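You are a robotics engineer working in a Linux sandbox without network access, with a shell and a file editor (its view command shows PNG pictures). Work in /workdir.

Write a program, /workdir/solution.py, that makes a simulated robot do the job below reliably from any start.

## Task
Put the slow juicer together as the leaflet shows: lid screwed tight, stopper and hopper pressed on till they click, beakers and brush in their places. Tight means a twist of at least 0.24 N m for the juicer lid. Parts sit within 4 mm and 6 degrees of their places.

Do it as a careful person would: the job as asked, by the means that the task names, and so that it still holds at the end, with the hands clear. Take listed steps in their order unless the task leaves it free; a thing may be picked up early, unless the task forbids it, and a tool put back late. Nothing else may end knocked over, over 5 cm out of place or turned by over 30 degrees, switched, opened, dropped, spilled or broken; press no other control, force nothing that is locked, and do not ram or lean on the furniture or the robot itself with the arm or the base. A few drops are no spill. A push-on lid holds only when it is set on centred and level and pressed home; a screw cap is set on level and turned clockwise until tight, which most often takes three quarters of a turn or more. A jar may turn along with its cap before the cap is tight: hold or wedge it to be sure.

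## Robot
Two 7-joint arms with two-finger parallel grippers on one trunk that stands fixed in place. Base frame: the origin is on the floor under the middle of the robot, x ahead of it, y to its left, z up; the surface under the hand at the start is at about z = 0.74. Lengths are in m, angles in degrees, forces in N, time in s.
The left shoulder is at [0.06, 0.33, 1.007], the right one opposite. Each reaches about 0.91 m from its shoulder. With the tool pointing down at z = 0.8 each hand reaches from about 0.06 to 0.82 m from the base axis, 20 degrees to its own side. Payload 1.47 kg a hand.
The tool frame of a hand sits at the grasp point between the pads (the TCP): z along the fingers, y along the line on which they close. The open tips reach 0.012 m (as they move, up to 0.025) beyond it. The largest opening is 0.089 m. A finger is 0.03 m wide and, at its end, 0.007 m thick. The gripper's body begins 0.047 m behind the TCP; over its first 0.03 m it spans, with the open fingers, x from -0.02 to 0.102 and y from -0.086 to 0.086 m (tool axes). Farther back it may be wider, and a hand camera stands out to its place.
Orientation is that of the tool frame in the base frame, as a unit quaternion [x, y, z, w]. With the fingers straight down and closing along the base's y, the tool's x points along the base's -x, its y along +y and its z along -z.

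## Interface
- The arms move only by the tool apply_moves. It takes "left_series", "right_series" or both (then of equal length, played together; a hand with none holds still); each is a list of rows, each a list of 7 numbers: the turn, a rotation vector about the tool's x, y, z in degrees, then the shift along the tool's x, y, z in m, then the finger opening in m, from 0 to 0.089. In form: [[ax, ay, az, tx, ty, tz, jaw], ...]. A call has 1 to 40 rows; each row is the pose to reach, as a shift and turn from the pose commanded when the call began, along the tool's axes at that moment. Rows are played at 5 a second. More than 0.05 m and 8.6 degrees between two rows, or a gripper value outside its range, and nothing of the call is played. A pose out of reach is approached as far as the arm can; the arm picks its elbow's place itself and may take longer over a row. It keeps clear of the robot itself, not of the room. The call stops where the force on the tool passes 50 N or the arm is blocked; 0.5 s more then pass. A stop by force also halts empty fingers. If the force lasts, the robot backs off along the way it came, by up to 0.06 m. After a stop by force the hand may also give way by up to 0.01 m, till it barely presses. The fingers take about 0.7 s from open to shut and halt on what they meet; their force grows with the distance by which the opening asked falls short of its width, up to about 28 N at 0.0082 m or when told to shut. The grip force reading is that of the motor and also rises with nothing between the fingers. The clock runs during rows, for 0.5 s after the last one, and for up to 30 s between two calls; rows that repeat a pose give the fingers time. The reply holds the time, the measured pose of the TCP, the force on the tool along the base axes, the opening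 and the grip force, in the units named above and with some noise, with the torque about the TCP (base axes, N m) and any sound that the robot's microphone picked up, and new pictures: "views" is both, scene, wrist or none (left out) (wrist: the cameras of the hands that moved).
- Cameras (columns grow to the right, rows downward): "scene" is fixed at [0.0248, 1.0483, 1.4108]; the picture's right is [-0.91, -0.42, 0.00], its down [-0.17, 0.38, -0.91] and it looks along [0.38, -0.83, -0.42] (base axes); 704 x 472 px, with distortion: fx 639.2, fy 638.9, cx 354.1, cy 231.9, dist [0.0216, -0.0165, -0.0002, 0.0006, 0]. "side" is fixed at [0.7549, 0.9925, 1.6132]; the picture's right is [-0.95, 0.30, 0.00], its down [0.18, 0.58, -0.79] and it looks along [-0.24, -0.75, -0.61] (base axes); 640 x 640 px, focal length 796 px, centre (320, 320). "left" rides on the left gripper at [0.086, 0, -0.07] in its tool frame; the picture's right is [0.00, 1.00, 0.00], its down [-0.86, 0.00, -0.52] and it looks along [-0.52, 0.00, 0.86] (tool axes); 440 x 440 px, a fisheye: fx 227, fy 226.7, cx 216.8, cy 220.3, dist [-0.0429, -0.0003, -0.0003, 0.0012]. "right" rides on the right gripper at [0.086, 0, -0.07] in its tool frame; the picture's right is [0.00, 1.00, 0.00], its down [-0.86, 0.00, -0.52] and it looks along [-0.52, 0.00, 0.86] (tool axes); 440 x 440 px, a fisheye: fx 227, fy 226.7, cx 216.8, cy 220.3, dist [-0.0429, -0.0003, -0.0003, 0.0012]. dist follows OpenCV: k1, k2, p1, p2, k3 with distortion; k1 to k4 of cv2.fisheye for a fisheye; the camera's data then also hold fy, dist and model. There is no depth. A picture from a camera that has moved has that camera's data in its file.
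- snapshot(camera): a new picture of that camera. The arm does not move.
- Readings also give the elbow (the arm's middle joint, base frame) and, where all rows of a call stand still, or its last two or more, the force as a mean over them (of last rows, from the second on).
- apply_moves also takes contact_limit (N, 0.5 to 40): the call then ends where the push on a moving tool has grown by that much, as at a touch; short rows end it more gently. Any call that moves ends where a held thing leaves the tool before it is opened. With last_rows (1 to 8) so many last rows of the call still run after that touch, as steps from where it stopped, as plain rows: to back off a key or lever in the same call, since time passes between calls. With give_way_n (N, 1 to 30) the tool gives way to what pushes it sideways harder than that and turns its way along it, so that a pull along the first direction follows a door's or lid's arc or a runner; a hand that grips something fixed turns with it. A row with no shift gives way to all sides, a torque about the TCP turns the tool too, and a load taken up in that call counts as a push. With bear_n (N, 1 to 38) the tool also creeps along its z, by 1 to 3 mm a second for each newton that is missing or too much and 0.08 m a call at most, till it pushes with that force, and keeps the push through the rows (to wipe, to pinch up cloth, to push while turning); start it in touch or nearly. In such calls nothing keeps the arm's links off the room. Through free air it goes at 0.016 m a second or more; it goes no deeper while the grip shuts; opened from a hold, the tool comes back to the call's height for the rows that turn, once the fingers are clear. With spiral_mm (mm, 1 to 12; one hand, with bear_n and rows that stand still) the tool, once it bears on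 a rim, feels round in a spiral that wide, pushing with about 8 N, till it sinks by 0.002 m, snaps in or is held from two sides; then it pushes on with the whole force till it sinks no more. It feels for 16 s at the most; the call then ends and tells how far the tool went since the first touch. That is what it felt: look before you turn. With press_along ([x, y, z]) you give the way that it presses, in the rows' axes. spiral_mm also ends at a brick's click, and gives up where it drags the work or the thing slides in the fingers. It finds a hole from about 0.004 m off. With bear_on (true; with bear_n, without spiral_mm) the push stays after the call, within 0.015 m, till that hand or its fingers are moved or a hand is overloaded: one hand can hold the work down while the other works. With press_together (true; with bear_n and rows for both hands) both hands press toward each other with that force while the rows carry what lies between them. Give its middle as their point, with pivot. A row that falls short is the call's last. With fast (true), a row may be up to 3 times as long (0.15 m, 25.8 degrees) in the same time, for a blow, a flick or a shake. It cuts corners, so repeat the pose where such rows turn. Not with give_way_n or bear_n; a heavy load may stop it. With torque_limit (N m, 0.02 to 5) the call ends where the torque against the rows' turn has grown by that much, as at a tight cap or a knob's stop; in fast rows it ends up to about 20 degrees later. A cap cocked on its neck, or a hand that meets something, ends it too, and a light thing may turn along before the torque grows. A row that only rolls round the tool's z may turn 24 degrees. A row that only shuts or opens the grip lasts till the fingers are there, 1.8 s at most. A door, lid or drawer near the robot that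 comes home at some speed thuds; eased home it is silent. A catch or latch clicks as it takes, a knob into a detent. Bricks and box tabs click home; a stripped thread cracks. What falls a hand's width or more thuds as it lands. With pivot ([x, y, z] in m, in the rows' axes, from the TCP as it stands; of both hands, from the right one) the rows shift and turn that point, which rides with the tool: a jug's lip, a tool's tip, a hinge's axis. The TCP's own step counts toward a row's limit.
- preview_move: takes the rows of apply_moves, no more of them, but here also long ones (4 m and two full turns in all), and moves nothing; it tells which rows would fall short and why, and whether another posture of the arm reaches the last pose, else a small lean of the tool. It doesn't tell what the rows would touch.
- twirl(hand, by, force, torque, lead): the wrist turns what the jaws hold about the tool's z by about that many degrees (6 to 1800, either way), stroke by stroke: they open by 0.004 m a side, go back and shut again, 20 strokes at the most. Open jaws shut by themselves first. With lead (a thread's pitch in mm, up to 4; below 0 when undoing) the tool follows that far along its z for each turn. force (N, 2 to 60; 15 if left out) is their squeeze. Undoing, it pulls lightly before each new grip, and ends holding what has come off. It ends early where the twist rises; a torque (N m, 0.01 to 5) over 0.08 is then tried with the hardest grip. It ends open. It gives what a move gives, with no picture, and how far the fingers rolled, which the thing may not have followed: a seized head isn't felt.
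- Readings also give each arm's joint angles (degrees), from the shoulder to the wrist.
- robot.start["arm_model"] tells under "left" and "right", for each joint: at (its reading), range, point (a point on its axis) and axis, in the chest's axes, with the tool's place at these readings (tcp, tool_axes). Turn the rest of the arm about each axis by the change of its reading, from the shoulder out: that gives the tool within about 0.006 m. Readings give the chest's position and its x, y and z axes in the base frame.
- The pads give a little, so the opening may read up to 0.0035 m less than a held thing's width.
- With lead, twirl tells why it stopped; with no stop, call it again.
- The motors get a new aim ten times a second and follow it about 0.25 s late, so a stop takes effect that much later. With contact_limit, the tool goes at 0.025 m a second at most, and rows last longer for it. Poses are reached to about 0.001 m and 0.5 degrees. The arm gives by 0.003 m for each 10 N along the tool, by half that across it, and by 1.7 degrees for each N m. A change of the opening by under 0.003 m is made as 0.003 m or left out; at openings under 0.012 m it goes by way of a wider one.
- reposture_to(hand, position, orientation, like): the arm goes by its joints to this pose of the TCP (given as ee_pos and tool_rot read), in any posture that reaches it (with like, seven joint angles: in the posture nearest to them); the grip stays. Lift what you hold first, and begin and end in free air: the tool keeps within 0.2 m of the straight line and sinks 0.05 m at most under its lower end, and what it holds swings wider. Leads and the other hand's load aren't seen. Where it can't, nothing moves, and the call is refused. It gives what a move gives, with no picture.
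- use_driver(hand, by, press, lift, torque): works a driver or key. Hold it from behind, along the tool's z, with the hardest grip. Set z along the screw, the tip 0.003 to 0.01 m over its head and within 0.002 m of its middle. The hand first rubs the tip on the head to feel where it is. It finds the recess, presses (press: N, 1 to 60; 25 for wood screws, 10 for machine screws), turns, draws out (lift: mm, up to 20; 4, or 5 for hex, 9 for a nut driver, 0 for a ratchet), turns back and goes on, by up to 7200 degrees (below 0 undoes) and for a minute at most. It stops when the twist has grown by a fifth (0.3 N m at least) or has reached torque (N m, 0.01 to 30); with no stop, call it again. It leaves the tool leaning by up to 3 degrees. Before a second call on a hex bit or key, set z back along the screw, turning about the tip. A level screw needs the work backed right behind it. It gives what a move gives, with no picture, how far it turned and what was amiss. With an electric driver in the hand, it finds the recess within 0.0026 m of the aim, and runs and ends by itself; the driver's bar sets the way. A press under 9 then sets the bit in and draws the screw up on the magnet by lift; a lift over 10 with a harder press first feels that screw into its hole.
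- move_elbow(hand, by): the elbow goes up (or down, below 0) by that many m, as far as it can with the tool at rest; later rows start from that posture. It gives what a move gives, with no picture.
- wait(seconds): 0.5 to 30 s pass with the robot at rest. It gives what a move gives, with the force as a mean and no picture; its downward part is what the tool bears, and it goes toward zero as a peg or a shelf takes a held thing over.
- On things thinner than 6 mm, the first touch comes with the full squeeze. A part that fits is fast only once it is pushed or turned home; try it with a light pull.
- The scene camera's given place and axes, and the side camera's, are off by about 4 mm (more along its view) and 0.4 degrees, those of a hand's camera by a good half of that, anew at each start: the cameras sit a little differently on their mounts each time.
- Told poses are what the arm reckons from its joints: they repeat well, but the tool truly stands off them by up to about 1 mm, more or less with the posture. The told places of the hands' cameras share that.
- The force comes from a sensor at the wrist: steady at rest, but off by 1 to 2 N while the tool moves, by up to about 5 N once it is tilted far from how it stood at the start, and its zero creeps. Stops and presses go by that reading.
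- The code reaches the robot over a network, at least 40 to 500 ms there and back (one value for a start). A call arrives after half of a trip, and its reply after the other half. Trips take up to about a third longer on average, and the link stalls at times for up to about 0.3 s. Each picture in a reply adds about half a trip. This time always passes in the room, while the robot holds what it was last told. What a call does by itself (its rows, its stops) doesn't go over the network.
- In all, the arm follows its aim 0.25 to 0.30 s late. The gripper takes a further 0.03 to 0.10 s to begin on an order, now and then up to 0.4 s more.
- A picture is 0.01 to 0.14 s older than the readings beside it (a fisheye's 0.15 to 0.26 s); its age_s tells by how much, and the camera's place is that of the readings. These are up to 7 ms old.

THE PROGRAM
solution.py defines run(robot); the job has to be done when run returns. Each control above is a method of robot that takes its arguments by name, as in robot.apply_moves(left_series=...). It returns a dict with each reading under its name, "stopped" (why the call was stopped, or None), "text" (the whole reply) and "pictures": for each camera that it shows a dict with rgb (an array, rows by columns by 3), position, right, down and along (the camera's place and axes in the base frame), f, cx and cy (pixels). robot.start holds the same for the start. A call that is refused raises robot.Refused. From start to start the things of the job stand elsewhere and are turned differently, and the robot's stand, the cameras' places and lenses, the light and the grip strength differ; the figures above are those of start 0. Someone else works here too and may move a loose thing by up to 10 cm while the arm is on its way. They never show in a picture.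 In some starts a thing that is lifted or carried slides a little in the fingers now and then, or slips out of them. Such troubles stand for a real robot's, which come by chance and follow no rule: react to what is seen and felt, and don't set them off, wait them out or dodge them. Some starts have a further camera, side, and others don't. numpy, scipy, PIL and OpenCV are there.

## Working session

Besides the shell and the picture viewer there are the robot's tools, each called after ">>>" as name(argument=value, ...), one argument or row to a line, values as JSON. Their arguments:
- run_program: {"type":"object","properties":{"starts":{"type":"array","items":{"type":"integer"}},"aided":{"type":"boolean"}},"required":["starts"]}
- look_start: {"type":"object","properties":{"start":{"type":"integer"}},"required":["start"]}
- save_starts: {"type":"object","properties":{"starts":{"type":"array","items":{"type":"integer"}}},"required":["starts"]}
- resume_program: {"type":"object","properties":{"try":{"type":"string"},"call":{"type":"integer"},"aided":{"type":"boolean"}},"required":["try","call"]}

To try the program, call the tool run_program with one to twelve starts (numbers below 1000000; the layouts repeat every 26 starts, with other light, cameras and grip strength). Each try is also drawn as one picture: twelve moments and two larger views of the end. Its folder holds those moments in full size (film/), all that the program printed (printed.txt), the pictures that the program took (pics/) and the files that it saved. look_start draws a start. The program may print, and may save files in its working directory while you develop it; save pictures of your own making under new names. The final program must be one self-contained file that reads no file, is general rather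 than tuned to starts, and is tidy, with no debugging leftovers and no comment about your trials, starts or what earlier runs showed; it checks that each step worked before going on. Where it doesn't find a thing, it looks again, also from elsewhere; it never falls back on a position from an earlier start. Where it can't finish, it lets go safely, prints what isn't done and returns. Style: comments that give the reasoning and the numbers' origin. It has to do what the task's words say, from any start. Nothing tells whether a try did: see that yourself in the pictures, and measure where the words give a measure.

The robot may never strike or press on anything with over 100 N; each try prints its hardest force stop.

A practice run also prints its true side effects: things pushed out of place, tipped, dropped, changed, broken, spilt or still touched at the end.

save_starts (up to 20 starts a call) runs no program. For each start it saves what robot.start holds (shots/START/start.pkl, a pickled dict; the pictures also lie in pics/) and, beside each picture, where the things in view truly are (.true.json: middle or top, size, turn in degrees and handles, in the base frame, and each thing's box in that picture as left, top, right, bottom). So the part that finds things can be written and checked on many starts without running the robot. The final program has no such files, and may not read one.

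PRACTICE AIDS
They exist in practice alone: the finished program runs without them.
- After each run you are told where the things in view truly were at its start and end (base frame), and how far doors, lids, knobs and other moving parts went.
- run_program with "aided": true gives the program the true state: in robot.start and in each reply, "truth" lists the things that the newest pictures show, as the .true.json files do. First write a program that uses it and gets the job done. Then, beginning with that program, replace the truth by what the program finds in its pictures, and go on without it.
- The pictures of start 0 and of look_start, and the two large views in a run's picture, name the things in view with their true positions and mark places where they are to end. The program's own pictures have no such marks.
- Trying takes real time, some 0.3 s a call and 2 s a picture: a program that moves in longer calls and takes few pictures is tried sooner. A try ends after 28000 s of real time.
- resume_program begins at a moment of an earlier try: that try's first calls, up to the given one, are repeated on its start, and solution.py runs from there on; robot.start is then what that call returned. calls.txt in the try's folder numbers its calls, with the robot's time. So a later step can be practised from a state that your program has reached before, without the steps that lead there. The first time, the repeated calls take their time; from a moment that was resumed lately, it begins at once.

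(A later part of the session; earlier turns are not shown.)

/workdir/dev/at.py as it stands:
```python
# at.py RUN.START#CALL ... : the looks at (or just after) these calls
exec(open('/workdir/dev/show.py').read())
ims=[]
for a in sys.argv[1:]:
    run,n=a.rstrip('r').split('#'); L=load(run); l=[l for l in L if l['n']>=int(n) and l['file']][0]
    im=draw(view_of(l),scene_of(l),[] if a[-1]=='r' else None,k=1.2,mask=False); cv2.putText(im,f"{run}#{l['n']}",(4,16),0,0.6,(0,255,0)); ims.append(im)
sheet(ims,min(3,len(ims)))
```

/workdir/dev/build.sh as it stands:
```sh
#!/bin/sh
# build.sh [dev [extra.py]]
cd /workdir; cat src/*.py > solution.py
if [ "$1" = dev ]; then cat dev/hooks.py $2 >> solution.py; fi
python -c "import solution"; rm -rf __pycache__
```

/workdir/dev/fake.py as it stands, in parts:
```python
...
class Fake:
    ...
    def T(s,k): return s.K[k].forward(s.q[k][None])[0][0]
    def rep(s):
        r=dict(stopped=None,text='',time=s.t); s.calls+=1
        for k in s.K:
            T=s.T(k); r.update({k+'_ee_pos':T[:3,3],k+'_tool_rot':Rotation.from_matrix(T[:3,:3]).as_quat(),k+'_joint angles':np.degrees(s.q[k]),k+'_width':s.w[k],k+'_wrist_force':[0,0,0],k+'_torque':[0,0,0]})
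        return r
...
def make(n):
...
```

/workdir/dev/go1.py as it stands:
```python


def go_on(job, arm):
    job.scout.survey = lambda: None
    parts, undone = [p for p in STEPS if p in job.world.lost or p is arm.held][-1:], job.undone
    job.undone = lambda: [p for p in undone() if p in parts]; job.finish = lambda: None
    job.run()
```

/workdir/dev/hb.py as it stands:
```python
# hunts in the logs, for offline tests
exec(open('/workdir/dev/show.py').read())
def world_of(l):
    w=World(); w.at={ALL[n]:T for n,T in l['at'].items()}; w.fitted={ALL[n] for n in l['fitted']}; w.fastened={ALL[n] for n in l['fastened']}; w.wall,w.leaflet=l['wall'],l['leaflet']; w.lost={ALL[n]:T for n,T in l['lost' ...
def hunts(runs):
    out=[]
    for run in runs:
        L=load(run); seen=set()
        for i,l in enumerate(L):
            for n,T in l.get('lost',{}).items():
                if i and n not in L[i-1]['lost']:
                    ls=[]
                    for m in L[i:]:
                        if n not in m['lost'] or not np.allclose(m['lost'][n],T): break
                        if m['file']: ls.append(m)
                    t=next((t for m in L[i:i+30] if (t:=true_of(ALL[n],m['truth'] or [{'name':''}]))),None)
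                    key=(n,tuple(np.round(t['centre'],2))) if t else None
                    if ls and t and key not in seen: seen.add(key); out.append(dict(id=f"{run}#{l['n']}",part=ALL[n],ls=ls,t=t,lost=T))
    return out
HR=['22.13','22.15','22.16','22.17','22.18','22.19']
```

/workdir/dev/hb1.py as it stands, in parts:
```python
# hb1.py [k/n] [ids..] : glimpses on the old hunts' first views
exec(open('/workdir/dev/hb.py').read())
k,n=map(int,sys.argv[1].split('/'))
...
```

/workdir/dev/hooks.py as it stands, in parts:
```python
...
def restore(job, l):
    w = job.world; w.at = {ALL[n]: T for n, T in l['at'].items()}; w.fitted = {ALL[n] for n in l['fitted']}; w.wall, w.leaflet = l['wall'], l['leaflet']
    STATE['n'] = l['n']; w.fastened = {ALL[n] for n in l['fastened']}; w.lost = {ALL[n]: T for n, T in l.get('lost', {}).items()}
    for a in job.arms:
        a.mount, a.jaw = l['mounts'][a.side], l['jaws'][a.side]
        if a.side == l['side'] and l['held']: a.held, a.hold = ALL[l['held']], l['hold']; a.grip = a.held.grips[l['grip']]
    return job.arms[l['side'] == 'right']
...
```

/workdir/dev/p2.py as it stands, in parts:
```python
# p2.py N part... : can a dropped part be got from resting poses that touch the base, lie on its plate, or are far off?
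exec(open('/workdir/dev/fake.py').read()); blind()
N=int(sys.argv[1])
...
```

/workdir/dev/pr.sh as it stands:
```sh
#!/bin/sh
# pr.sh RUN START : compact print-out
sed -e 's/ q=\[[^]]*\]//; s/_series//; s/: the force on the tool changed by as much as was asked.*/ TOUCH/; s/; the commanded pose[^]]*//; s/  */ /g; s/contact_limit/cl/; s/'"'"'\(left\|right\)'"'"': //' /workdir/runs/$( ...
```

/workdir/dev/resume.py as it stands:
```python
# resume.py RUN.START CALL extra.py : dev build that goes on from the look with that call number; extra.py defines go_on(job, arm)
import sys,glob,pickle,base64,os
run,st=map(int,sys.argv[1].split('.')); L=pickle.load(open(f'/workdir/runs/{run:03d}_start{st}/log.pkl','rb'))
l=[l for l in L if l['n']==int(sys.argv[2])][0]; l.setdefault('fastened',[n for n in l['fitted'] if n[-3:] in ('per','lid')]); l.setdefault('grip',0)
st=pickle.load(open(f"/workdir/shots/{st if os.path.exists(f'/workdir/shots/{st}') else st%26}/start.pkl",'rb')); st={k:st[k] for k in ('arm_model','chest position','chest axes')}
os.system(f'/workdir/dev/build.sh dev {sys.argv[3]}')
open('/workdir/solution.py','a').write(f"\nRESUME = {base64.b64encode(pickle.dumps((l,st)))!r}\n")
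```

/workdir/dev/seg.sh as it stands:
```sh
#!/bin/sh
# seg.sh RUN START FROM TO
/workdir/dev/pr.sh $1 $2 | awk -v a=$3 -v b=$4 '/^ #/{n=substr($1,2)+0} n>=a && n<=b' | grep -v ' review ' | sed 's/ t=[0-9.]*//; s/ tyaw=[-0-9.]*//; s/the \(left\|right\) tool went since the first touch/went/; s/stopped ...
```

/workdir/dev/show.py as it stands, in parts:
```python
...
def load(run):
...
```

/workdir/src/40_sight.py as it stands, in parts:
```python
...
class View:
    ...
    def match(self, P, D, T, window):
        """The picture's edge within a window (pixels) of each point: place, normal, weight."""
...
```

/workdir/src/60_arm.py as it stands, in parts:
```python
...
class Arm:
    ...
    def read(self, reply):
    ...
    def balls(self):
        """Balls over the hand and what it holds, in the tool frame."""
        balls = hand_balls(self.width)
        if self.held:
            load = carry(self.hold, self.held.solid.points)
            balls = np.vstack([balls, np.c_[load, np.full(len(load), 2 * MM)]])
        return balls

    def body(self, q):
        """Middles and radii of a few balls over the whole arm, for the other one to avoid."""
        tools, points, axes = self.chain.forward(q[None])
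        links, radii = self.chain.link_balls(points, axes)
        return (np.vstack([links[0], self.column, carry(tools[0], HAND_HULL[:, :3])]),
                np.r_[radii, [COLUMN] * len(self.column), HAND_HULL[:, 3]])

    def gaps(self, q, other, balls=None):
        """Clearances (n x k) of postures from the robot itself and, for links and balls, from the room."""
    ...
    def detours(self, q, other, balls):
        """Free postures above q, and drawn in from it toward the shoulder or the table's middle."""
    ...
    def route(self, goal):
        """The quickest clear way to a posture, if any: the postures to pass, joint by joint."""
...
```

```bash
cd /workdir && python dev/ev2.py 24; grep -E "CLOSELY|HUNT|PLAN|RAKE|Setback" runs/024*/printed.txt | cut -c1-200; python dev/resume.py 22.18 345 dev/go1.py
```

```text
== 024_start17 found stopper(553,40,762)t85/86 e1 RAKE#178:11 found stopper(553,40,762)t85/86 e1 RAKE#222:7 vain#254 e1 #298[stopper is nowhere to be seen] found stopper(553,40,762)t85/86 e1 RAKE#323:13 found stopper(554,40,762)t85/86 e0 RAKE#365:11 found stopper(553,40,762)t85/86 e1 RAKE#390:14 found stopper(554,40,763)t85/86 e1 RAKE#431:10 found stopper(553,39,763)t85/86 e1 RAKE#460:6 #471[no stopper] found stopper(554,40,763)t85/86 e1 RAKE#510:8 found stopper(553,40,763)t85/86 e1 RAKE#554:11 found stopper(553,40,763)t85/86 e1 RAKE#582:13 found stopper(553,40,762)t85/86 e1 RAKE#610:14 vain#649 e2 found stopper(554,40,763)t85/86 e1 RAKE#682:9 #692[no stopper] found stopper(553,40,762)t77/86 e1 RAKE#715:8 found stopper(553,39,762)t85/86 e1 RAKE#759:14 vain#801 e1 #828[stopper is nowhere to be seen] vain#858 e1 #883[stopper is nowhere to be seen] found stopper(553,40,762)t85/86 e1 RAKE#915:6 found stopper(553,40,764)t85/86 e2 RAKE#957:8 found stopper(553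,40,762)t85/86 e1 RAKE#993:9 found stopper(553,39,762)t85/86 e1 RAKE#1034:12 found stopper(553,40,762)t85/86 e1 RAKE#1066:17 #1073[no stopper] found stopper(554,40,763)t85/86 e1 RAKE#1103:13 REFUSED reposture_to it found no way there; nothing moved {'hand': 'le vain#1134 e0 #1173[stopper is nowhere to be seen] found stopper(554,40,762)t85/86 e0 RAKE#1194:11 found stopper(553,40,763)t85/86 e1 RAKE#1225:16 found stopper(554,40,763)t85/86 e1 RAKE#1268:10 #1276[right arm has no clear way back] #1276[right arm has no clear way back] #1276[right arm has no clear way back] Not done: spout stopper
CLOSELY spout stopper from c=[553.   39.5 761.4] yaw=-150.5 tilt=86.3 | err=[-1.  -0.5 -0.6] tyaw=-56.0 ttilt=86 merits=[0.0, 1.21, 1.19, 1.2] 10s
HUNT spout stopper c=[553.3  39.6 761.7] yaw=-151.1 tilt=85.0 | err=[-0.7 -0.4 -0.3] tyaw=-56.0 ttilt=86 38s
PLAN spout stopper none 2.4s
RAKE spout stopper 11/187 5s
CLOSELY spout stopper from c=[554.3  40.  761.2] yaw=-150.0 tilt=86.7 | err=[ 0.3  0.  -0.8] tyaw=-56.0 ttilt=86 merits=[0.0, 1.29, 1.27, 1.26] 11s
HUNT spout stopper c=[553.3  39.6 762.1] yaw=-150.2 tilt=85.0 | err=[-0.7 -0.4  0.1] tyaw=-56.0 ttilt=86 64s
PLAN spout stopper none 2.6s
RAKE spout stopper 7/207 5s
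CLOSELY spout stopper from c=[553.9  39.9 762.6] yaw=-148.7 tilt=92.8 | err=[-0.1 -0.1  0.6] tyaw=-56.0 ttilt=86 merits=[0.0, 1.14, 1.09, 1.14] 13s
Setback: the spout stopper is nowhere to be seen
CLOSELY spout stopper from c=[553.3  39.9 762.2] yaw=-148.3 tilt=76.9 | err=[-0.7 -0.1  0.2] tyaw=-56.0 ttilt=86 merits=[0.0, 1.14, 1.12, 1.11] 13s
HUNT spout stopper c=[553.2  39.6 762.3] yaw=-149.9 tilt=85.0 | err=[-0.8 -0.4  0.3] tyaw=-56.0 ttilt=86 40s
PLAN spout stopper none 2.7s
RAKE spout stopper 13/189 5s
CLOSELY spout stopper from c=[554.5  40.  762.1] yaw=-152.5 tilt=87.1 | err=[0.5 0.  0.1] tyaw=-56.0 ttilt=86 merits=[0.0, 1.28, 1.21, 1.24] 12s
HUNT spout stopper c=[553.8  40.2 762.4] yaw=-149.7 tilt=85.0 | err=[-0.2  0.2  0.4] tyaw=-56.0 ttilt=86 59s
PLAN spout stopper none 2.4s
RAKE spout stopper 11/176 5s
CLOSELY spout stopper from c=[549.4  45.  771.6] yaw=-88.6 tilt=140.8 | err=[-4.6  5.   9.6] tyaw=-56.0 ttilt=86 merits=[0.0, 1.13, 0.92, 1.14] 12s
HUNT spout stopper c=[552.8  39.6 762.5] yaw=-147.7 tilt=85.0 | err=[-1.2 -0.4  0.5] tyaw=-56.0 ttilt=86 35s
PLAN spout stopper none 2.5s
RAKE spout stopper 14/14 4s
CLOSELY spout stopper from c=[554.2  40.2 762.1] yaw=-151.7 tilt=90.6 | err=[0.2 0.2 0.1] tyaw=-56.0 ttilt=86 merits=[0.0, 1.17, 1.13, 1.16] 13s
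HUNT spout stopper c=[553.5  39.9 762.7] yaw=-149.5 tilt=85.0 | err=[-0.5 -0.1  0.7] tyaw=-56.0 ttilt=86 63s
PLAN spout stopper none 2.6s
RAKE spout stopper 10/190 5s
CLOSELY spout stopper from c=[552.5  39.2 762.7] yaw=-148.8 tilt=84.9 | err=[-1.5 -0.8  0.7] tyaw=-56.0 ttilt=86 merits=[0.0, 1.19, 1.19, 1.18] 13s
HUNT spout stopper c=[552.6  39.3 762.7] yaw=-149.3 tilt=85.0 | err=[-1.4 -0.7  0.7] tyaw=-56.0 ttilt=86 39s
PLAN spout stopper none 2.7s
RAKE spout stopper 6/6 4s
Setback: no hand can get at the spout stopper
CLOSELY spout stopper from c=[553.7  39.5 763.9] yaw=-148.8 tilt=85.2 | err=[-0.3 -0.5  1.9] tyaw=-56.0 ttilt=86 merits=[0.0, 1.18, 1.19, 1.22] 11s
HUNT spout stopper c=[553.7  39.9 762.6] yaw=-147.9 tilt=85.0 | err=[-0.3 -0.1  0.6] tyaw=-56.0 ttilt=86 65s
PLAN spout stopper none 2.7s
RAKE spout stopper 8/160 5s
CLOSELY spout stopper from c=[554.1  39.8 761.5] yaw=-144.9 tilt=84.9 | err=[ 0.1 -0.2 -0.5] tyaw=-56.0 ttilt=86 merits=[0.0, 1.16, 1.19, 1.17] 12s
HUNT spout stopper c=[553.1  39.6 762.7] yaw=-149.0 tilt=85.0 | err=[-0.9 -0.4  0.7] tyaw=-56.0 ttilt=86 64s
PLAN spout stopper none 2.6s
RAKE spout stopper 11/191 5s
CLOSELY spout stopper from c=[554.1  40.7 764.1] yaw=-148.8 tilt=46.3 | err=[0.1 0.7 2.1] tyaw=-56.0 ttilt=86 merits=[0.0, 1.21, 0.0, 1.21] 12s
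HUNT spout stopper c=[552.7  39.7 762.8] yaw=-149.1 tilt=85.0 | err=[-1.3 -0.3  0.8] tyaw=-56.0 ttilt=86 36s
PLAN spout stopper none 2.6s
RAKE spout stopper 13/13 4s
CLOSELY spout stopper from c=[553.4  40.3 761.7] yaw=-148.0 tilt=85.3 | err=[-0.6  0.3 -0.3] tyaw=-56.0 ttilt=86 merits=[0.0, 1.19, 1.18, 1.21] 14s
HUNT spout stopper c=[553.4  40.1 762. ] yaw=-149.7 tilt=85.0 | err=[-0.6  0.1 -0. ] tyaw=-56.0 ttilt=86 37s
PLAN spout stopper none 2.6s
RAKE spout stopper 14/195 5s
CLOSELY spout stopper from c=[552.4  39.1 762.7] yaw=-157.6 tilt=74.2 | err=[-1.6 -0.9  0.7] tyaw=-56.0 ttilt=86 merits=[0.0, 1.26, 1.16, 1.27] 10s
CLOSELY spout stopper from c=[553.2  39.6 760.3] yaw=0.2 tilt=144.1 | err=[-0.8 -0.4 -1.7] tyaw=-56.0 ttilt=86 merits=[0.0, 1.14, 0.0, 1.14] 12s
HUNT spout stopper c=[553.5  40.3 763. ] yaw=-148.1 tilt=85.0 | err=[-0.5  0.3  1. ] tyaw=-56.0 ttilt=86 92s
PLAN spout stopper none 2.5s
RAKE spout stopper 9/185 5s
Setback: no hand can get at the spout stopper
CLOSELY spout stopper from c=[553.9  40.2 761.5] yaw=-155.6 tilt=75.3 | err=[-0.1  0.2 -0.5] tyaw=-56.0 ttilt=86 merits=[0.0, 1.1, 1.17, 1.15] 13s
HUNT spout stopper c=[553.2  40.  762. ] yaw=-155.3 tilt=77.2 | err=[-0.8  0.  -0. ] tyaw=-56.0 ttilt=86 35s
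PLAN spout stopper none 2.6s
RAKE spout stopper 8/10 4s
CLOSELY spout stopper from c=[552.6  39.  761.8] yaw=-150.3 tilt=82.9 | err=[-1.4 -1.  -0.2] tyaw=-56.0 ttilt=86 merits=[0.0, 1.28, 1.23, 1.26] 11s
HUNT spout stopper c=[552.6  39.1 762.3] yaw=-150.6 tilt=85.0 | err=[-1.4 -0.9  0.3] tyaw=-56.0 ttilt=86 60s
PLAN spout stopper none 2.6s
RAKE spout stopper 14/14 4s
CLOSELY spout stopper from c=[553.   39.7 762. ] yaw=-152.1 tilt=80.4 | err=[-1.  -0.3 -0. ] tyaw=-56.0 ttilt=86 merits=[0.0, 1.12, 1.14, 1.16] 13s
Setback: the spout stopper is nowhere to be seen
CLOSELY spout stopper from c=[552.7  39.3 762.4] yaw=-146.5 tilt=84.8 | err=[-1.3 -0.7  0.4] tyaw=-56.0 ttilt=86 merits=[0.0, 1.21, 1.16, 1.22] 11s
Setback: the spout stopper is nowhere to be seen
CLOSELY spout stopper from c=[553.8  40.1 762.3] yaw=-149.9 tilt=91.2 | err=[-0.2  0.1  0.3] tyaw=-56.0 ttilt=86 merits=[0.0, 1.18, 1.18, 1.19] 10s
HUNT spout stopper c=[553.3  39.6 761.8] yaw=-151.6 tilt=85.0 | err=[-0.7 -0.4 -0.2] tyaw=-56.0 ttilt=86 55s
PLAN spout stopper none 2.3s
RAKE spout stopper 6/180 5s
CLOSELY spout stopper from c=[552.9  39.6 762.9] yaw=-158.0 tilt=73.0 | err=[-1.1 -0.4  0.9] tyaw=-56.0 ttilt=86 merits=[0.0, 1.29, 1.2, 1.3] 10s
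HUNT spout stopper c=[553.   39.8 764. ] yaw=-147.8 tilt=85.0 | err=[-1.  -0.2  2. ] tyaw=-56.0 ttilt=86 57s
PLAN spout stopper none 2.4s
RAKE spout stopper 8/8 4s
CLOSELY spout stopper from c=[552.5  39.9 763.6] yaw=-138.3 tilt=136.1 | err=[-1.5 -0.1  1.6] tyaw=-56.0 ttilt=86 merits=[0.0, 1.27, 1.01, 1.01] 11s
HUNT spout stopper c=[553.3  39.9 761.8] yaw=-151.2 tilt=85.0 | err=[-0.7 -0.1 -0.2] tyaw=-56.0 ttilt=86 34s
PLAN spout stopper none 2.4s
RAKE spout stopper 9/172 4s
CLOSELY spout stopper from c=[552.8  39.1 762.2] yaw=-148.7 tilt=85.5 | err=[-1.2 -0.9  0.2] tyaw=-56.0 ttilt=86 merits=[0.0, 1.34, 1.31, 1.33] 11s
HUNT spout stopper c=[552.6  39.1 762.4] yaw=-150.4 tilt=85.0 | err=[-1.4 -0.9  0.4] tyaw=-56.0 ttilt=86 56s
PLAN spout stopper none 2.4s
RAKE spout stopper 12/12 4s
CLOSELY spout stopper from c=[552.2  39.3 762.4] yaw=22.4 tilt=153.7 | err=[-1.8 -0.7  0.4] tyaw=-56.0 ttilt=86 merits=[0.0, 1.13, 0.0, 1.14] 12s
HUNT spout stopper c=[552.9  39.5 762.1] yaw=-149.0 tilt=85.0 | err=[-1.1 -0.5  0.1] tyaw=-56.0 ttilt=86 36s
PLAN spout stopper none 2.8s
RAKE spout stopper 17/39 5s
Setback: no hand can get at the spout stopper
CLOSELY spout stopper from c=[553.4  39.8 762.7] yaw=-150.8 tilt=80.6 | err=[-0.6 -0.2  0.7] tyaw=-56.0 ttilt=86 merits=[0.0, 1.24, 1.24, 1.2] 11s
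HUNT spout stopper c=[554.   39.9 762.7] yaw=-150.7 tilt=85.0 | err=[ 0.  -0.1  0.7] tyaw=-56.0 ttilt=86 63s
PLAN spout stopper none 2.7s
RAKE spout stopper 13/168 5s
CLOSELY spout stopper from c=[554.1  40.1 762. ] yaw=-146.8 tilt=85.3 | err=[0.1 0.1 0. ] tyaw=-56.0 ttilt=86 merits=[0.0, 1.24, 1.24, 1.25] 11s
Setback: the spout stopper is nowhere to be seen
CLOSELY spout stopper from c=[551.7  39.8 763.1] yaw=52.2 tilt=17.8 | err=[-2.3 -0.2  1.1] tyaw=-56.0 ttilt=86 merits=[0.0, 1.14, 0.0, 1.15] 10s
HUNT spout stopper c=[553.7  40.2 762.2] yaw=-147.1 tilt=85.0 | err=[-0.3  0.2  0.2] tyaw=-56.0 ttilt=86 32s
PLAN spout stopper none 2.5s
RAKE spout stopper 11/175 5s
CLOSELY spout stopper from c=[553.5  40.9 763.7] yaw=-154.1 tilt=73.9 | err=[-0.5  0.9  1.7] tyaw=-56.0 ttilt=86 merits=[0.0, 1.21, 1.14, 1.22] 11s
HUNT spout stopper c=[552.7  40.1 763.3] yaw=-149.9 tilt=85.0 | err=[-1.3  0.1  1.3] tyaw=-56.0 ttilt=86 35s
PLAN spout stopper none 2.6s
RAKE spout stopper 16/122 4s
CLOSELY spout stopper from c=[547.4  38.7 768.5] yaw=9.5 tilt=155.2 | err=[-6.6 -1.3  6.5] tyaw=-56.0 ttilt=86 merits=[0.0, 1.21, 0.0, 1.2] 11s
HUNT spout stopper c=[554.   40.5 762.7] yaw=-148.9 tilt=85.0 | err=[-0.   0.5  0.7] tyaw=-56.0 ttilt=86 58s
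PLAN spout stopper none 2.6s
RAKE spout stopper 10/134 5s
Setback: the right arm has no clear way back
Setback: the right arm has no clear way back
Setback: the right arm has no clear way back
```

>>> resume_program(
  try="022_start18",
  call=345,
  aided=true,
)

```text
start 18: the program ran to its end; ended at 1704 s after 310 calls; force stops 0; side effects: none; picture: runs/025_start18/film.png
truly, at the start (base frame, m): juicer base middle [0.586, -0.048, 0.815], turned -91.0 degrees; juice beaker middle [0.442, 0.081, 0.775], turned -65.0 degrees; pulp beaker middle [0.412, -0.147, 0.775], turned 177.0 degrees; foam sieve middle [0.398, -0.06, 0.753], turned -15.0 degrees; juicing bowl middle [0.416, 0.271, 0.771], turned -157.0 degrees; wiper frame middle [0.531, -0.314, 0.77], turned -52.0 degrees; strainer cone middle [0.673, -0.371, 0.775], turned 7.0 degrees; auger middle [0.745, 0.01, 0.782], turned 92.0 degrees; food pusher middle [0.691, -0.251, 0.788], turned -81.0 degrees; cleaning brush middle [0.472, -0.035, 0.748], turned 13.0 degrees; spout stopper middle [0.365, 0.025, 0.751], turned -124.0 degrees; juicer lid middle [0.81, -0.375, 0.787], turned 14.0 degrees; juicer hopper middle [0.702, 0.235, 0.761], turned 8.0 degrees
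truly, at the end (base frame, m): juicer base middle [0.586, -0.048, 0.815], turned -91.0 degrees; juice beaker middle [0.587, 0.048, 0.787], turned -18.0 degrees; pulp beaker middle [0.586, -0.145, 0.787], turned -179.0 degrees; foam sieve middle [0.587, 0.047, 0.817], turned -18.0 degrees; juicing bowl middle [0.596, -0.046, 0.876], turned -91.0 degrees; wiper frame middle [0.586, -0.048, 0.888], turned 178.0 degrees; strainer cone middle [0.587, -0.048, 0.893], turned 2.0 degrees; auger middle [0.586, -0.048, 0.903], turned 87.0 degrees; food pusher middle [0.691, -0.251, 0.788], turned -81.0 degrees; cleaning brush middle [0.472, -0.035, 0.748], turned 13.0 degrees; spout stopper middle [0.588, 0.027, 0.878], turned -139.0 degrees; juicer lid middle [0.4, 0.189, 0.787], turned 30.0 degrees; juicer hopper middle [0.702, 0.235, 0.761], turned 8.0 degrees; feeder flower middle [0.485, 0.415, 0.746], turned -44.0 degrees; feeder flower middle [0.485, 0.485, 0.746], turned -67.0 degrees; bee guard middle [0.555, 0.415, 0.748], turned 90.0 degrees
```

```bash
cd /workdir && python dev/ev2.py 25; grep -E "CLOSELY|HUNT|PLAN|RAKE|Setback" runs/025*/printed.txt | cut -c1-200
```

```text
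== 025_start18 found lid(729,-87,781)t119/119 e1 RAKE#364:541 found lid(733,-38,779)t118/118 e1 RAKE#390:569 found lid(731,-7,781)t119/119 e0 RAKE#419:528 found lid(728,19,780)t119/119 e1 RAKE#447:558 found lid(728,46,780)t119/120 e1 RAKE#475:597 #483[no lid] found lid(729,58,780)t119/119 e1 RAKE#506:593 found lid(729,38,779)t119/119 e2 RAKE#536:590 found lid(729,51,781)t119/119 e0 RAKE#564:601 found lid(753,-19,779)t119/119 e2 lg1p90 #604[bowl is not where it was] #641[bowl is nowhere to be seen] Traceback (most recent call last): KeyError: <<run_path>.Part object at 0x7fc2ebe82650> Not done: juicer lid
CLOSELY juicer lid from c=[729.1 -87.4 781.1] yaw=27.8 tilt=119.0 | err=[ 0.1 -1.4  0.1] tyaw=-76.0 ttilt=119 merits=[1.45, 1.47, 1.46, 1.45] 11s
HUNT juicer lid c=[729.2 -87.1 781.1] yaw=27.4 tilt=119.0 | err=[ 0.2 -1.1  0.1] tyaw=-76.0 ttilt=119 24s
PLAN juicer lid none 3.1s
RAKE juicer lid 541/800 2s
CLOSELY juicer lid from c=[733.3 -38.7 779. ] yaw=39.4 tilt=118.5 | err=[ 0.3 -0.7 -1. ] tyaw=-59.0 ttilt=118 merits=[1.5, 1.53, 1.55, 1.55] 8s
HUNT juicer lid c=[733.4 -38.5 779.2] yaw=42.0 tilt=118.5 | err=[ 0.4 -0.5 -0.8] tyaw=-59.0 ttilt=118 20s
PLAN juicer lid none 3.1s
RAKE juicer lid 569/800 2s
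CLOSELY juicer lid from c=[731.   -7.8 781.1] yaw=30.3 tilt=119.0 | err=[-0.  -0.8  0.1] tyaw=-64.0 ttilt=119 merits=[1.48, 1.5, 1.5, 1.5] 12s
HUNT juicer lid c=[731.   -7.3 781.1] yaw=31.1 tilt=119.0 | err=[ 0.  -0.3  0.1] tyaw=-64.0 ttilt=119 24s
PLAN juicer lid none 3.3s
RAKE juicer lid 528/729 2s
CLOSELY juicer lid from c=[727.7  19.4 781.1] yaw=18.0 tilt=119.0 | err=[0.7 0.4 0.1] tyaw=-69.0 ttilt=119 merits=[1.45, 1.5, 1.49, 1.48] 9s
HUNT juicer lid c=[727.9  18.9 780.2] yaw=18.3 tilt=119.0 | err=[ 0.9 -0.1 -0.8] tyaw=-69.0 ttilt=119 21s
PLAN juicer lid none 3.4s
RAKE juicer lid 558/800 2s
CLOSELY juicer lid from c=[728.   46.2 781.1] yaw=-0.5 tilt=119.0 | err=[0.  0.2 0.1] tyaw=-63.0 ttilt=120 merits=[1.46, 1.51, 1.53, 1.53] 11s
HUNT juicer lid c=[728.3  45.7 779.8] yaw=-0.2 tilt=119.0 | err=[ 0.3 -0.3 -1.2] tyaw=-63.0 ttilt=120 23s
PLAN juicer lid none 3.3s
RAKE juicer lid 597/800 2s
Setback: no hand can get at the juicer lid
CLOSELY juicer lid from c=[728.9  58.6 780. ] yaw=-25.4 tilt=119.1 | err=[-0.1 -0.4 -1. ] tyaw=-53.0 ttilt=119 merits=[1.56, 1.63, 1.62, 1.62] 11s
HUNT juicer lid c=[729.1  58.5 779.8] yaw=-10.9 tilt=119.0 | err=[ 0.1 -0.5 -1.2] tyaw=-53.0 ttilt=119 21s
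PLAN juicer lid none 3.5s
RAKE juicer lid 593/756 2s
CLOSELY juicer lid from c=[728.6  37.  781.1] yaw=4.5 tilt=119.0 | err=[ 0.6 -1.   0.1] tyaw=-65.0 ttilt=119 merits=[1.53, 1.6, 1.6, 1.6] 11s
HUNT juicer lid c=[728.8  37.8 779.1] yaw=4.7 tilt=119.0 | err=[ 0.8 -0.2 -1.9] tyaw=-65.0 ttilt=119 24s
PLAN juicer lid none 3.1s
RAKE juicer lid 590/800 2s
CLOSELY juicer lid from c=[729.2  52.  781.1] yaw=-6.0 tilt=119.0 | err=[0.2 1.  0.1] tyaw=-63.0 ttilt=119 merits=[1.58, 1.61, 1.61, 1.63] 10s
HUNT juicer lid c=[729.2  51.4 781.1] yaw=-6.1 tilt=119.0 | err=[0.2 0.4 0.1] tyaw=-63.0 ttilt=119 21s
PLAN juicer lid none 3.2s
RAKE juicer lid 601/800 2s
CLOSELY juicer lid from c=[752.3 -20.3 781.1] yaw=60.3 tilt=119.0 | err=[ 0.3 -1.3  0.1] tyaw=-62.0 ttilt=119 merits=[1.51, 1.55, 1.56, 1.56] 10s
HUNT juicer lid c=[753.1 -18.9 779.2] yaw=67.7 tilt=118.6 | err=[ 1.1  0.1 -1.8] tyaw=-62.0 ttilt=119 21s
PLAN juicer lid cost=9.4 left grip=1 pitch=90 0.7s
Setback: the juicing bowl is not where it was
Setback: the juicing bowl is nowhere to be seen
```

```bash
cd /workdir && dev/seg.sh 24 17 178 187 | cut -c1-210; dev/seg.sh 24 17 226 231 | cut -c1-210| grep apply; echo; dev/seg.sh 25 18 598 605 | cut -c1-200; grep -B8 KeyError runs/025*/printed.txt | grep -v '\^' | head -8| cut -c1-150; python dev/at.py 25.18#604 25.18#612 24.17#178
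```

```text
 #178 wait l p=[478.1 -90.8 890.1] F=[0.0, -0.3, -0.1] M=[0.04, 0.01, 0.01] w=88.7 {} 
 search <genexpr> spout stopper s=0.56 n=114 c=[553.4 39.7 761.7] yaw=-150.2 tilt=85.0 | err=[-0.6 -0.3 -0.3] ttilt=86 own=0.42 shade=0.43 merit=1.20
 search <genexpr> spout stopper s=0.56 n=113 c=[553.3 39.7 761.7] yaw=-149.7 tilt=85.0 | err=[-0.7 -0.3 -0.3] ttilt=86 own=0.42 shade=0.43 merit=1.19
 search <genexpr> spout stopper s=0.42 n=117 c=[552.8 39.9 762.1] yaw=24.0 tilt=85.0 | err=[-1.2 -0.1 0.1] ttilt=86 own=0.34 shade=0.43 merit=0.98
 search <genexpr> spout stopper s=0.40 n=116 c=[552.6 39.8 762.1] yaw=22.1 tilt=85.0 | err=[-1.4 -0.2 0.1] ttilt=86 own=0.34 shade=0.43 merit=0.96
 search <genexpr> spout stopper s=0.40 n=118 c=[553.1 39.7 761.7] yaw=33.7 tilt=85.0 | err=[-0.9 -0.3 -0.3] ttilt=86 own=0.33 shade=0.41 merit=0.93
 search <genexpr> spout stopper s=0.58 n=113 c=[553.3 39.6 761.7] yaw=-151.1 tilt=85.0 | err=[-0.7 -0.4 -0.3] ttilt=86 own=0.42 shade=0.43 merit=1.21
 search near spout stopper s=0.56 n=114 c=[553.4 39.7 761.7] yaw=-150.3 tilt=85.7 | err=[-0.6 -0.3 -0.3] ttilt=86 own=0.41 shade=0.43 merit=1.19
 search <genexpr> spout stopper s=0.56 n=113 c=[553.5 39.8 761.7] yaw=-152.2 tilt=88.6 | err=[-0.5 -0.2 -0.3] ttilt=86 own=0.41 shade=0.43 merit=1.18
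 search <genexpr> spout stopper s=0.40 n=118 c=[551.4 39.4 763.3] yaw=24.5 tilt=113.9 | err=[-2.6 -0.6 1.3] ttilt=86 own=0.31 shade=0.43 merit=0.93
 search <genexpr> spout stopper s=0.42 n=119 c=[551.5 39. 763.4] yaw=18.7 tilt=113.5 | err=[-2.5 -1. 1.4] ttilt=86 own=0.34 shade=0.42 merit=0.97
 search <genexpr> spout stopper s=0.56 n=114 c=[553.3 39.6 761.7] yaw=-151.6 tilt=85.1 | err=[-0.7 -0.4 -0.3] ttilt=86 own=0.42 shade=0.43 merit=1.20
 search <genexpr> spout stopper s=0.40 n=125 c=[552.2 39.8 762.9] yaw=-159.0 tilt=75.9 | err=[-1.8 -0.2 0.9] ttilt=86 own=0.37 shade=0.42 merit=0.98
CLOSELY spout stopper from c=[553. 39.5 761.4] yaw=-150.5 tilt=86.3 | err=[-1. -0.5 -0.6] ttilt=86 merits=[0.0, 1.21, 1.19, 1.2] 10s
 search near spout stopper s=0.59 n=62 c=[554. 39.9 761.6] yaw=-150.6 tilt=84.4 | err=[-0. -0.1 -0.4] ttilt=86 own=0.39 shade=0.37 merit=1.17
 in_place spout stopper False off=[ -37. -3.7 -116.8] tilt=85.0 yaw=-63.8
 sight_seated juice beaker s=0.84 n=201 c=[590.7 64.6 787.6] yaw=-85.7 tilt=0.2 | err=[-1.3 0.6 0.6] ttilt=0 d=0.7
 in_place juice beaker True off=[ 0.9 -0.3 0.6] tilt=0.2 yaw=1.8
 in_place juice beaker True off=[ 0.9 -0.3 0.6] tilt=0.2 yaw=1.8
 in_place juice beaker True off=[ 0.9 -0.3 0.6] tilt=0.2 yaw=1.8
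 sight_seated pulp beaker s=0.72 n=314 c=[ 597.8 -126.7 786.9] yaw=17.5 tilt=0.2 | err=[-1.2 -0.7 -0.1] ttilt=0 d=0.6
 in_place pulp beaker True off=[-0.2 0.2 -0.1] tilt=0.2 yaw=105.0
 in_place pulp beaker True off=[-0.2 0.2 -0.1] tilt=0.2 yaw=105.0
 in_place pulp beaker True off=[-0.2 0.2 -0.1] tilt=0.2 yaw=105.0
 sight_seated foam sieve s=0.74 n=417 c=[590.9 64. 817.8] yaw=-25.7 tilt=0.3 | err=[-1.1 -1. 0.8] ttilt=0 d=0.6
 in_place foam sieve True off=[ 0.3 -0.6 0.3] tilt=0.3 yaw=60.0
 in_place foam sieve True off=[ 0.3 -0.6 0.3] tilt=0.3 yaw=60.0
 in_place foam sieve True off=[ 0.3 -0.6 0.3] tilt=0.3 yaw=60.0
 sight_seated juicing bowl s=0.72 n=1021 c=[603.7 -29.2 875.8] yaw=-87.1 tilt=0.2 | err=[-1.3 -1.2 -0.2] ttilt=0 d=0.6
 in_place juicing bowl True off=[ 0.4 -0.1 -0.2] tilt=0.2 yaw=0.5
 in_place juicing bowl True off=[ 0.4 -0.1 -0.2] tilt=0.2 yaw=0.5
 in_place juicing bowl True off=[ 0.4 -0.1 -0.2] tilt=0.2 yaw=0.5
HUNT spout stopper c=[553.3 39.6 761.7] yaw=-151.1 tilt=85.0 | err=[-0.7 -0.4 -0.3] ttilt=86 38s
PLAN spout stopper none 2.4s
RAKE spout stopper 11/187 5s
 #180 apply l p=[478.1 -90.8 890.1] F=[0.0, 0.0, -0.2] M=[0.01, 0.0, 0.0] w=0.0 {1} 
 #181 repos l p=[448.6 -16.1 890.3] F=[0.0, -0.2, -0.2] M=[0.02, 0.0, 0.0] w=0.0 {} 
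 #182 repos l p=[507.6 70.2 893. ] F=[0.4, 1.6, -1.3] M=[-0.24, -0.09, -0.18] w=0.0 {} 
 #183 apply l p=[537.4 53.1 800.6] F=[0.5, 1.5, -1.3] M=[-0.22, -0.1, -0.17] w=0.0 {7, 'cl': 6} 
 #184 apply l p=[415.5 -17.1 801.2] F=[0.6, 1.5, -1.1] M=[-0.21, -0.06, -0.18] w=0.0 {36, 'cl': 6} 
 #185 apply l p=[386.3 0.2 830.5] F=[0.4, 1.6, -1.4] M=[-0.23, -0.1, -0.17] w=0.0 {4} 
 #186 apply l p=[386.4 -0.2 866.4] F=[0.5, 1.4, -1.4] M=[-0.22, -0.1, -0.17] w=0.0 {2} 
 #187 apply l p=[386.4 -0.3 866.2] F=[0.5, 1.3, -1.4] M=[-0.21, -0.09, -0.16] w=88.7 {1} 
 #226 apply l p=[545.6 58.4 807.4] F=[2.1, 1.5, -1.3] M=[-0.27, 0.08, -0.32] w=0.0 {7, 'cl': 6} 
 #227 apply l p=[485.9 58.3 808.6] F=[2.0, 1.4, -1.3] M=[-0.25, 0.08, -0.3] w=0.0 {16, 'cl': 6} 
 #228 apply l p=[465. 89.6 832.6] F=[2.0, 1.1, -1.1] M=[-0.22, 0.09, -0.29] w=0.0 {4} 
 #229 apply l p=[465.3 89.8 906.6] F=[2.0, 1.3, -1.5] M=[-0.28, 0.06, -0.3] w=0.0 {4} 

 #598 wait l p=[756.1 34. 816.4] F=[0.2, 0.2, 0.7] M=[0.03, 0.08, 0.0] w=61.6 {} 
 confirm juicer lid s=0.65 n=238 c=[752. -20.2 779.2] yaw=66.9 tilt=118.6 | err=[ 0. -1.2 -1.8] ttilt=119
 #600 apply l p=[760. 7.4 780. ] F=[0.2, 0.2, 0.3] M=[-0.01, 0.07, 0.01] w=61.6 {4, 'cl': 6} 
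 #601 apply l p=[760.2 7.7 780.5] F=[0.3, 0.2, 0.3] M=[0.0, 0.08, 0.0] w=40.8 {1} 
 #602 apply l p=[760.8 7.4 814.9] F=[0.2, 0.3, -0.8] M=[0.02, 0.05, 0.01] w=40.8 {6} 
 #603 apply l p=[ 571.8 -54.7 1037.2] F=[1.0, 2.0, -1.2] M=[-0.02, 0.07, -0.17] w=40.4 {34} 
 #604 wait l p=[ 572.1 -54.7 1037.1] F=[1.1, 2.0, -1.1] M=[-0.03, 0.08, -0.15] w=40.4 {} 
 swung juicer lid s=0.66 n=94 c=[ 586.9 -47.5 1012.6] yaw=59.6 tilt=3.6 | err=[ 0.9 0.5 -0.4] ttilt=3 d=3.1
 confirm juicing bowl s=0.00 n=0 UNSURE c=[596.6 -46.1 876. ] yaw=-90.7 tilt=0.0 | err=[ 0.6 -0.1 0. ] ttilt=0
Setback: the juicing bowl is not where it was
    self.put(holder or self.take(part))
  File "solution.py", line 2005, in put
    spin = self.hover(arm, shift(z=part.proud + part.drop) @ world.seat(part), spin_costs(part), free)
  File "solution.py", line 1081, in seat
    return self.at[part.host] @ part.place
KeyError: <<run_path>.Part object at 0x7fc2ebe82650>

Stopped by KeyError(<<run_path>.Part object at 0x7fc2ebe82650>)
```

View /workdir/v/a.png

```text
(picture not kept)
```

```bash
cd /workdir && dev/seg.sh 24 17 1268 1280 | grep -E '^ *#' | cut -c1-150; grep -E '#127[0-9] ' runs/024*/printed.txt | grep -o '#[0-9]* t=[0-9.]* [a-z]* [lr]\|q=\[[^]]*\]' | paste - -; cat > /tmp/f6.py <<'EOF'
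exec(open('/workdir/dev/hb.py').read())
exec(open('/workdir/dev/fake.py').read().split('\n',4)[4])
import re
L=pickle.load(open(glob.glob('/workdir/runs/024*/log.pkl')[0],'rb')); l=L[-1]
r,j=make(17); restore(j,l)
for line in open(glob.glob('/workdir/runs/024*/printed.txt')[0]):
    if (m:=re.match(r' +#(\d+) t=\S+ \S+ (\w) .* w=(\S+) q=(\[[^]]*\])',line)) and int(m[1])<=1276:
        s='left' if m[2]=='l' else 'right'; r.q[s]=np.radians(eval(m[4])); r.w[s]=float(m[3])/1e3
for a in j.arms: a.read(r.rep()); a.aim=a.T
a=j.arms[1]; o=a.other.body(a.other.q); print(a.gaps(np.array([a.q,a.resting]),o,a.balls())*1e3,len(a.detours(a.q,o,a.balls())),len(a.detours(a.resting,o,a.balls())),len(a.route(a.resting)))
print({p.name:T[:3,3]*1e3 for p,T in j.world.lost.items()})
EOF
python /tmp/f6.py
```

```text
 #1268 wait r p=[513. 58.4 890.3] F=[-1.9, 0.6, -0.8] M=[-0.06, -0.29, 0.0] w=88.7 {} 
 #1270 apply r p=[512.9 58.5 890.2] F=[-2.1, 0.5, -0.4] M=[-0.05, -0.32, -0.01] w=0.0 {1} 
 #1271 repos r p=[ 482.5 33.3 1010.9] F=[-1.9, 0.7, -0.3] M=[-0.09, -0.28, 0.0] w=0.0 {} 
 #1272 repos r p=[500.6 30.7 905.7] F=[-1.7, 0.4, -0.9] M=[0.03, -0.25, -0.12] w=0.0 {} 
 #1273 apply r p=[536.9 40.5 809.4] F=[-1.6, 0.1, -0.3] M=[0.03, -0.18, -0.07] w=0.0 {7, 'cl': 6} 
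 #1274 apply r p=[438.4 -58.6 808.8] F=[-1.5, 0.3, -0.7] M=[0.04, -0.22, -0.09] w=0.0 {36, 'cl': 6} 
 #1275 apply r p=[402. -68.6 833.8] F=[-1.5, 0.1, -0.6] M=[0.05, -0.2, -0.07] w=0.0 {4} 
 #1276 apply r p=[402.4 -68.4 906.4] F=[-1.4, 0.2, -0.8] M=[0.05, -0.24, -0.08] w=0.0 {4} 
#1270 t=4253.3 apply r	q=[54, 29, -17, 91, 9, 61, -115]
#1271 t=4254.6 repos r	q=[55, 16, -16, 90, 5, 74, -112]
#1272 t=4258.1 repos r	q=[81, 12, -40, 127, -117, 18, -48]
#1273 t=4263.5 apply r	q=[71, 32, -31, 116, -135, 19, -22]
#1274 t=4271.5 apply r	q=[77, 11, -34, 147, -143, 33, -19]
#1275 t=4273.2 apply r	q=[79, -2, -34, 155, -135, 36, -31]
#1276 t=4275.6 apply r	q=[76, -19, -33, 157, -120, 34, -57]
[[-22.9 317.5 274.2 162.5 130.4  30.   36.5]
 [ 30.  379.  501.3 141.8 141.1  30.  202.1]] 0 23 0
{'spout stopper': array([462.6, -53.7, 762.5])}
```

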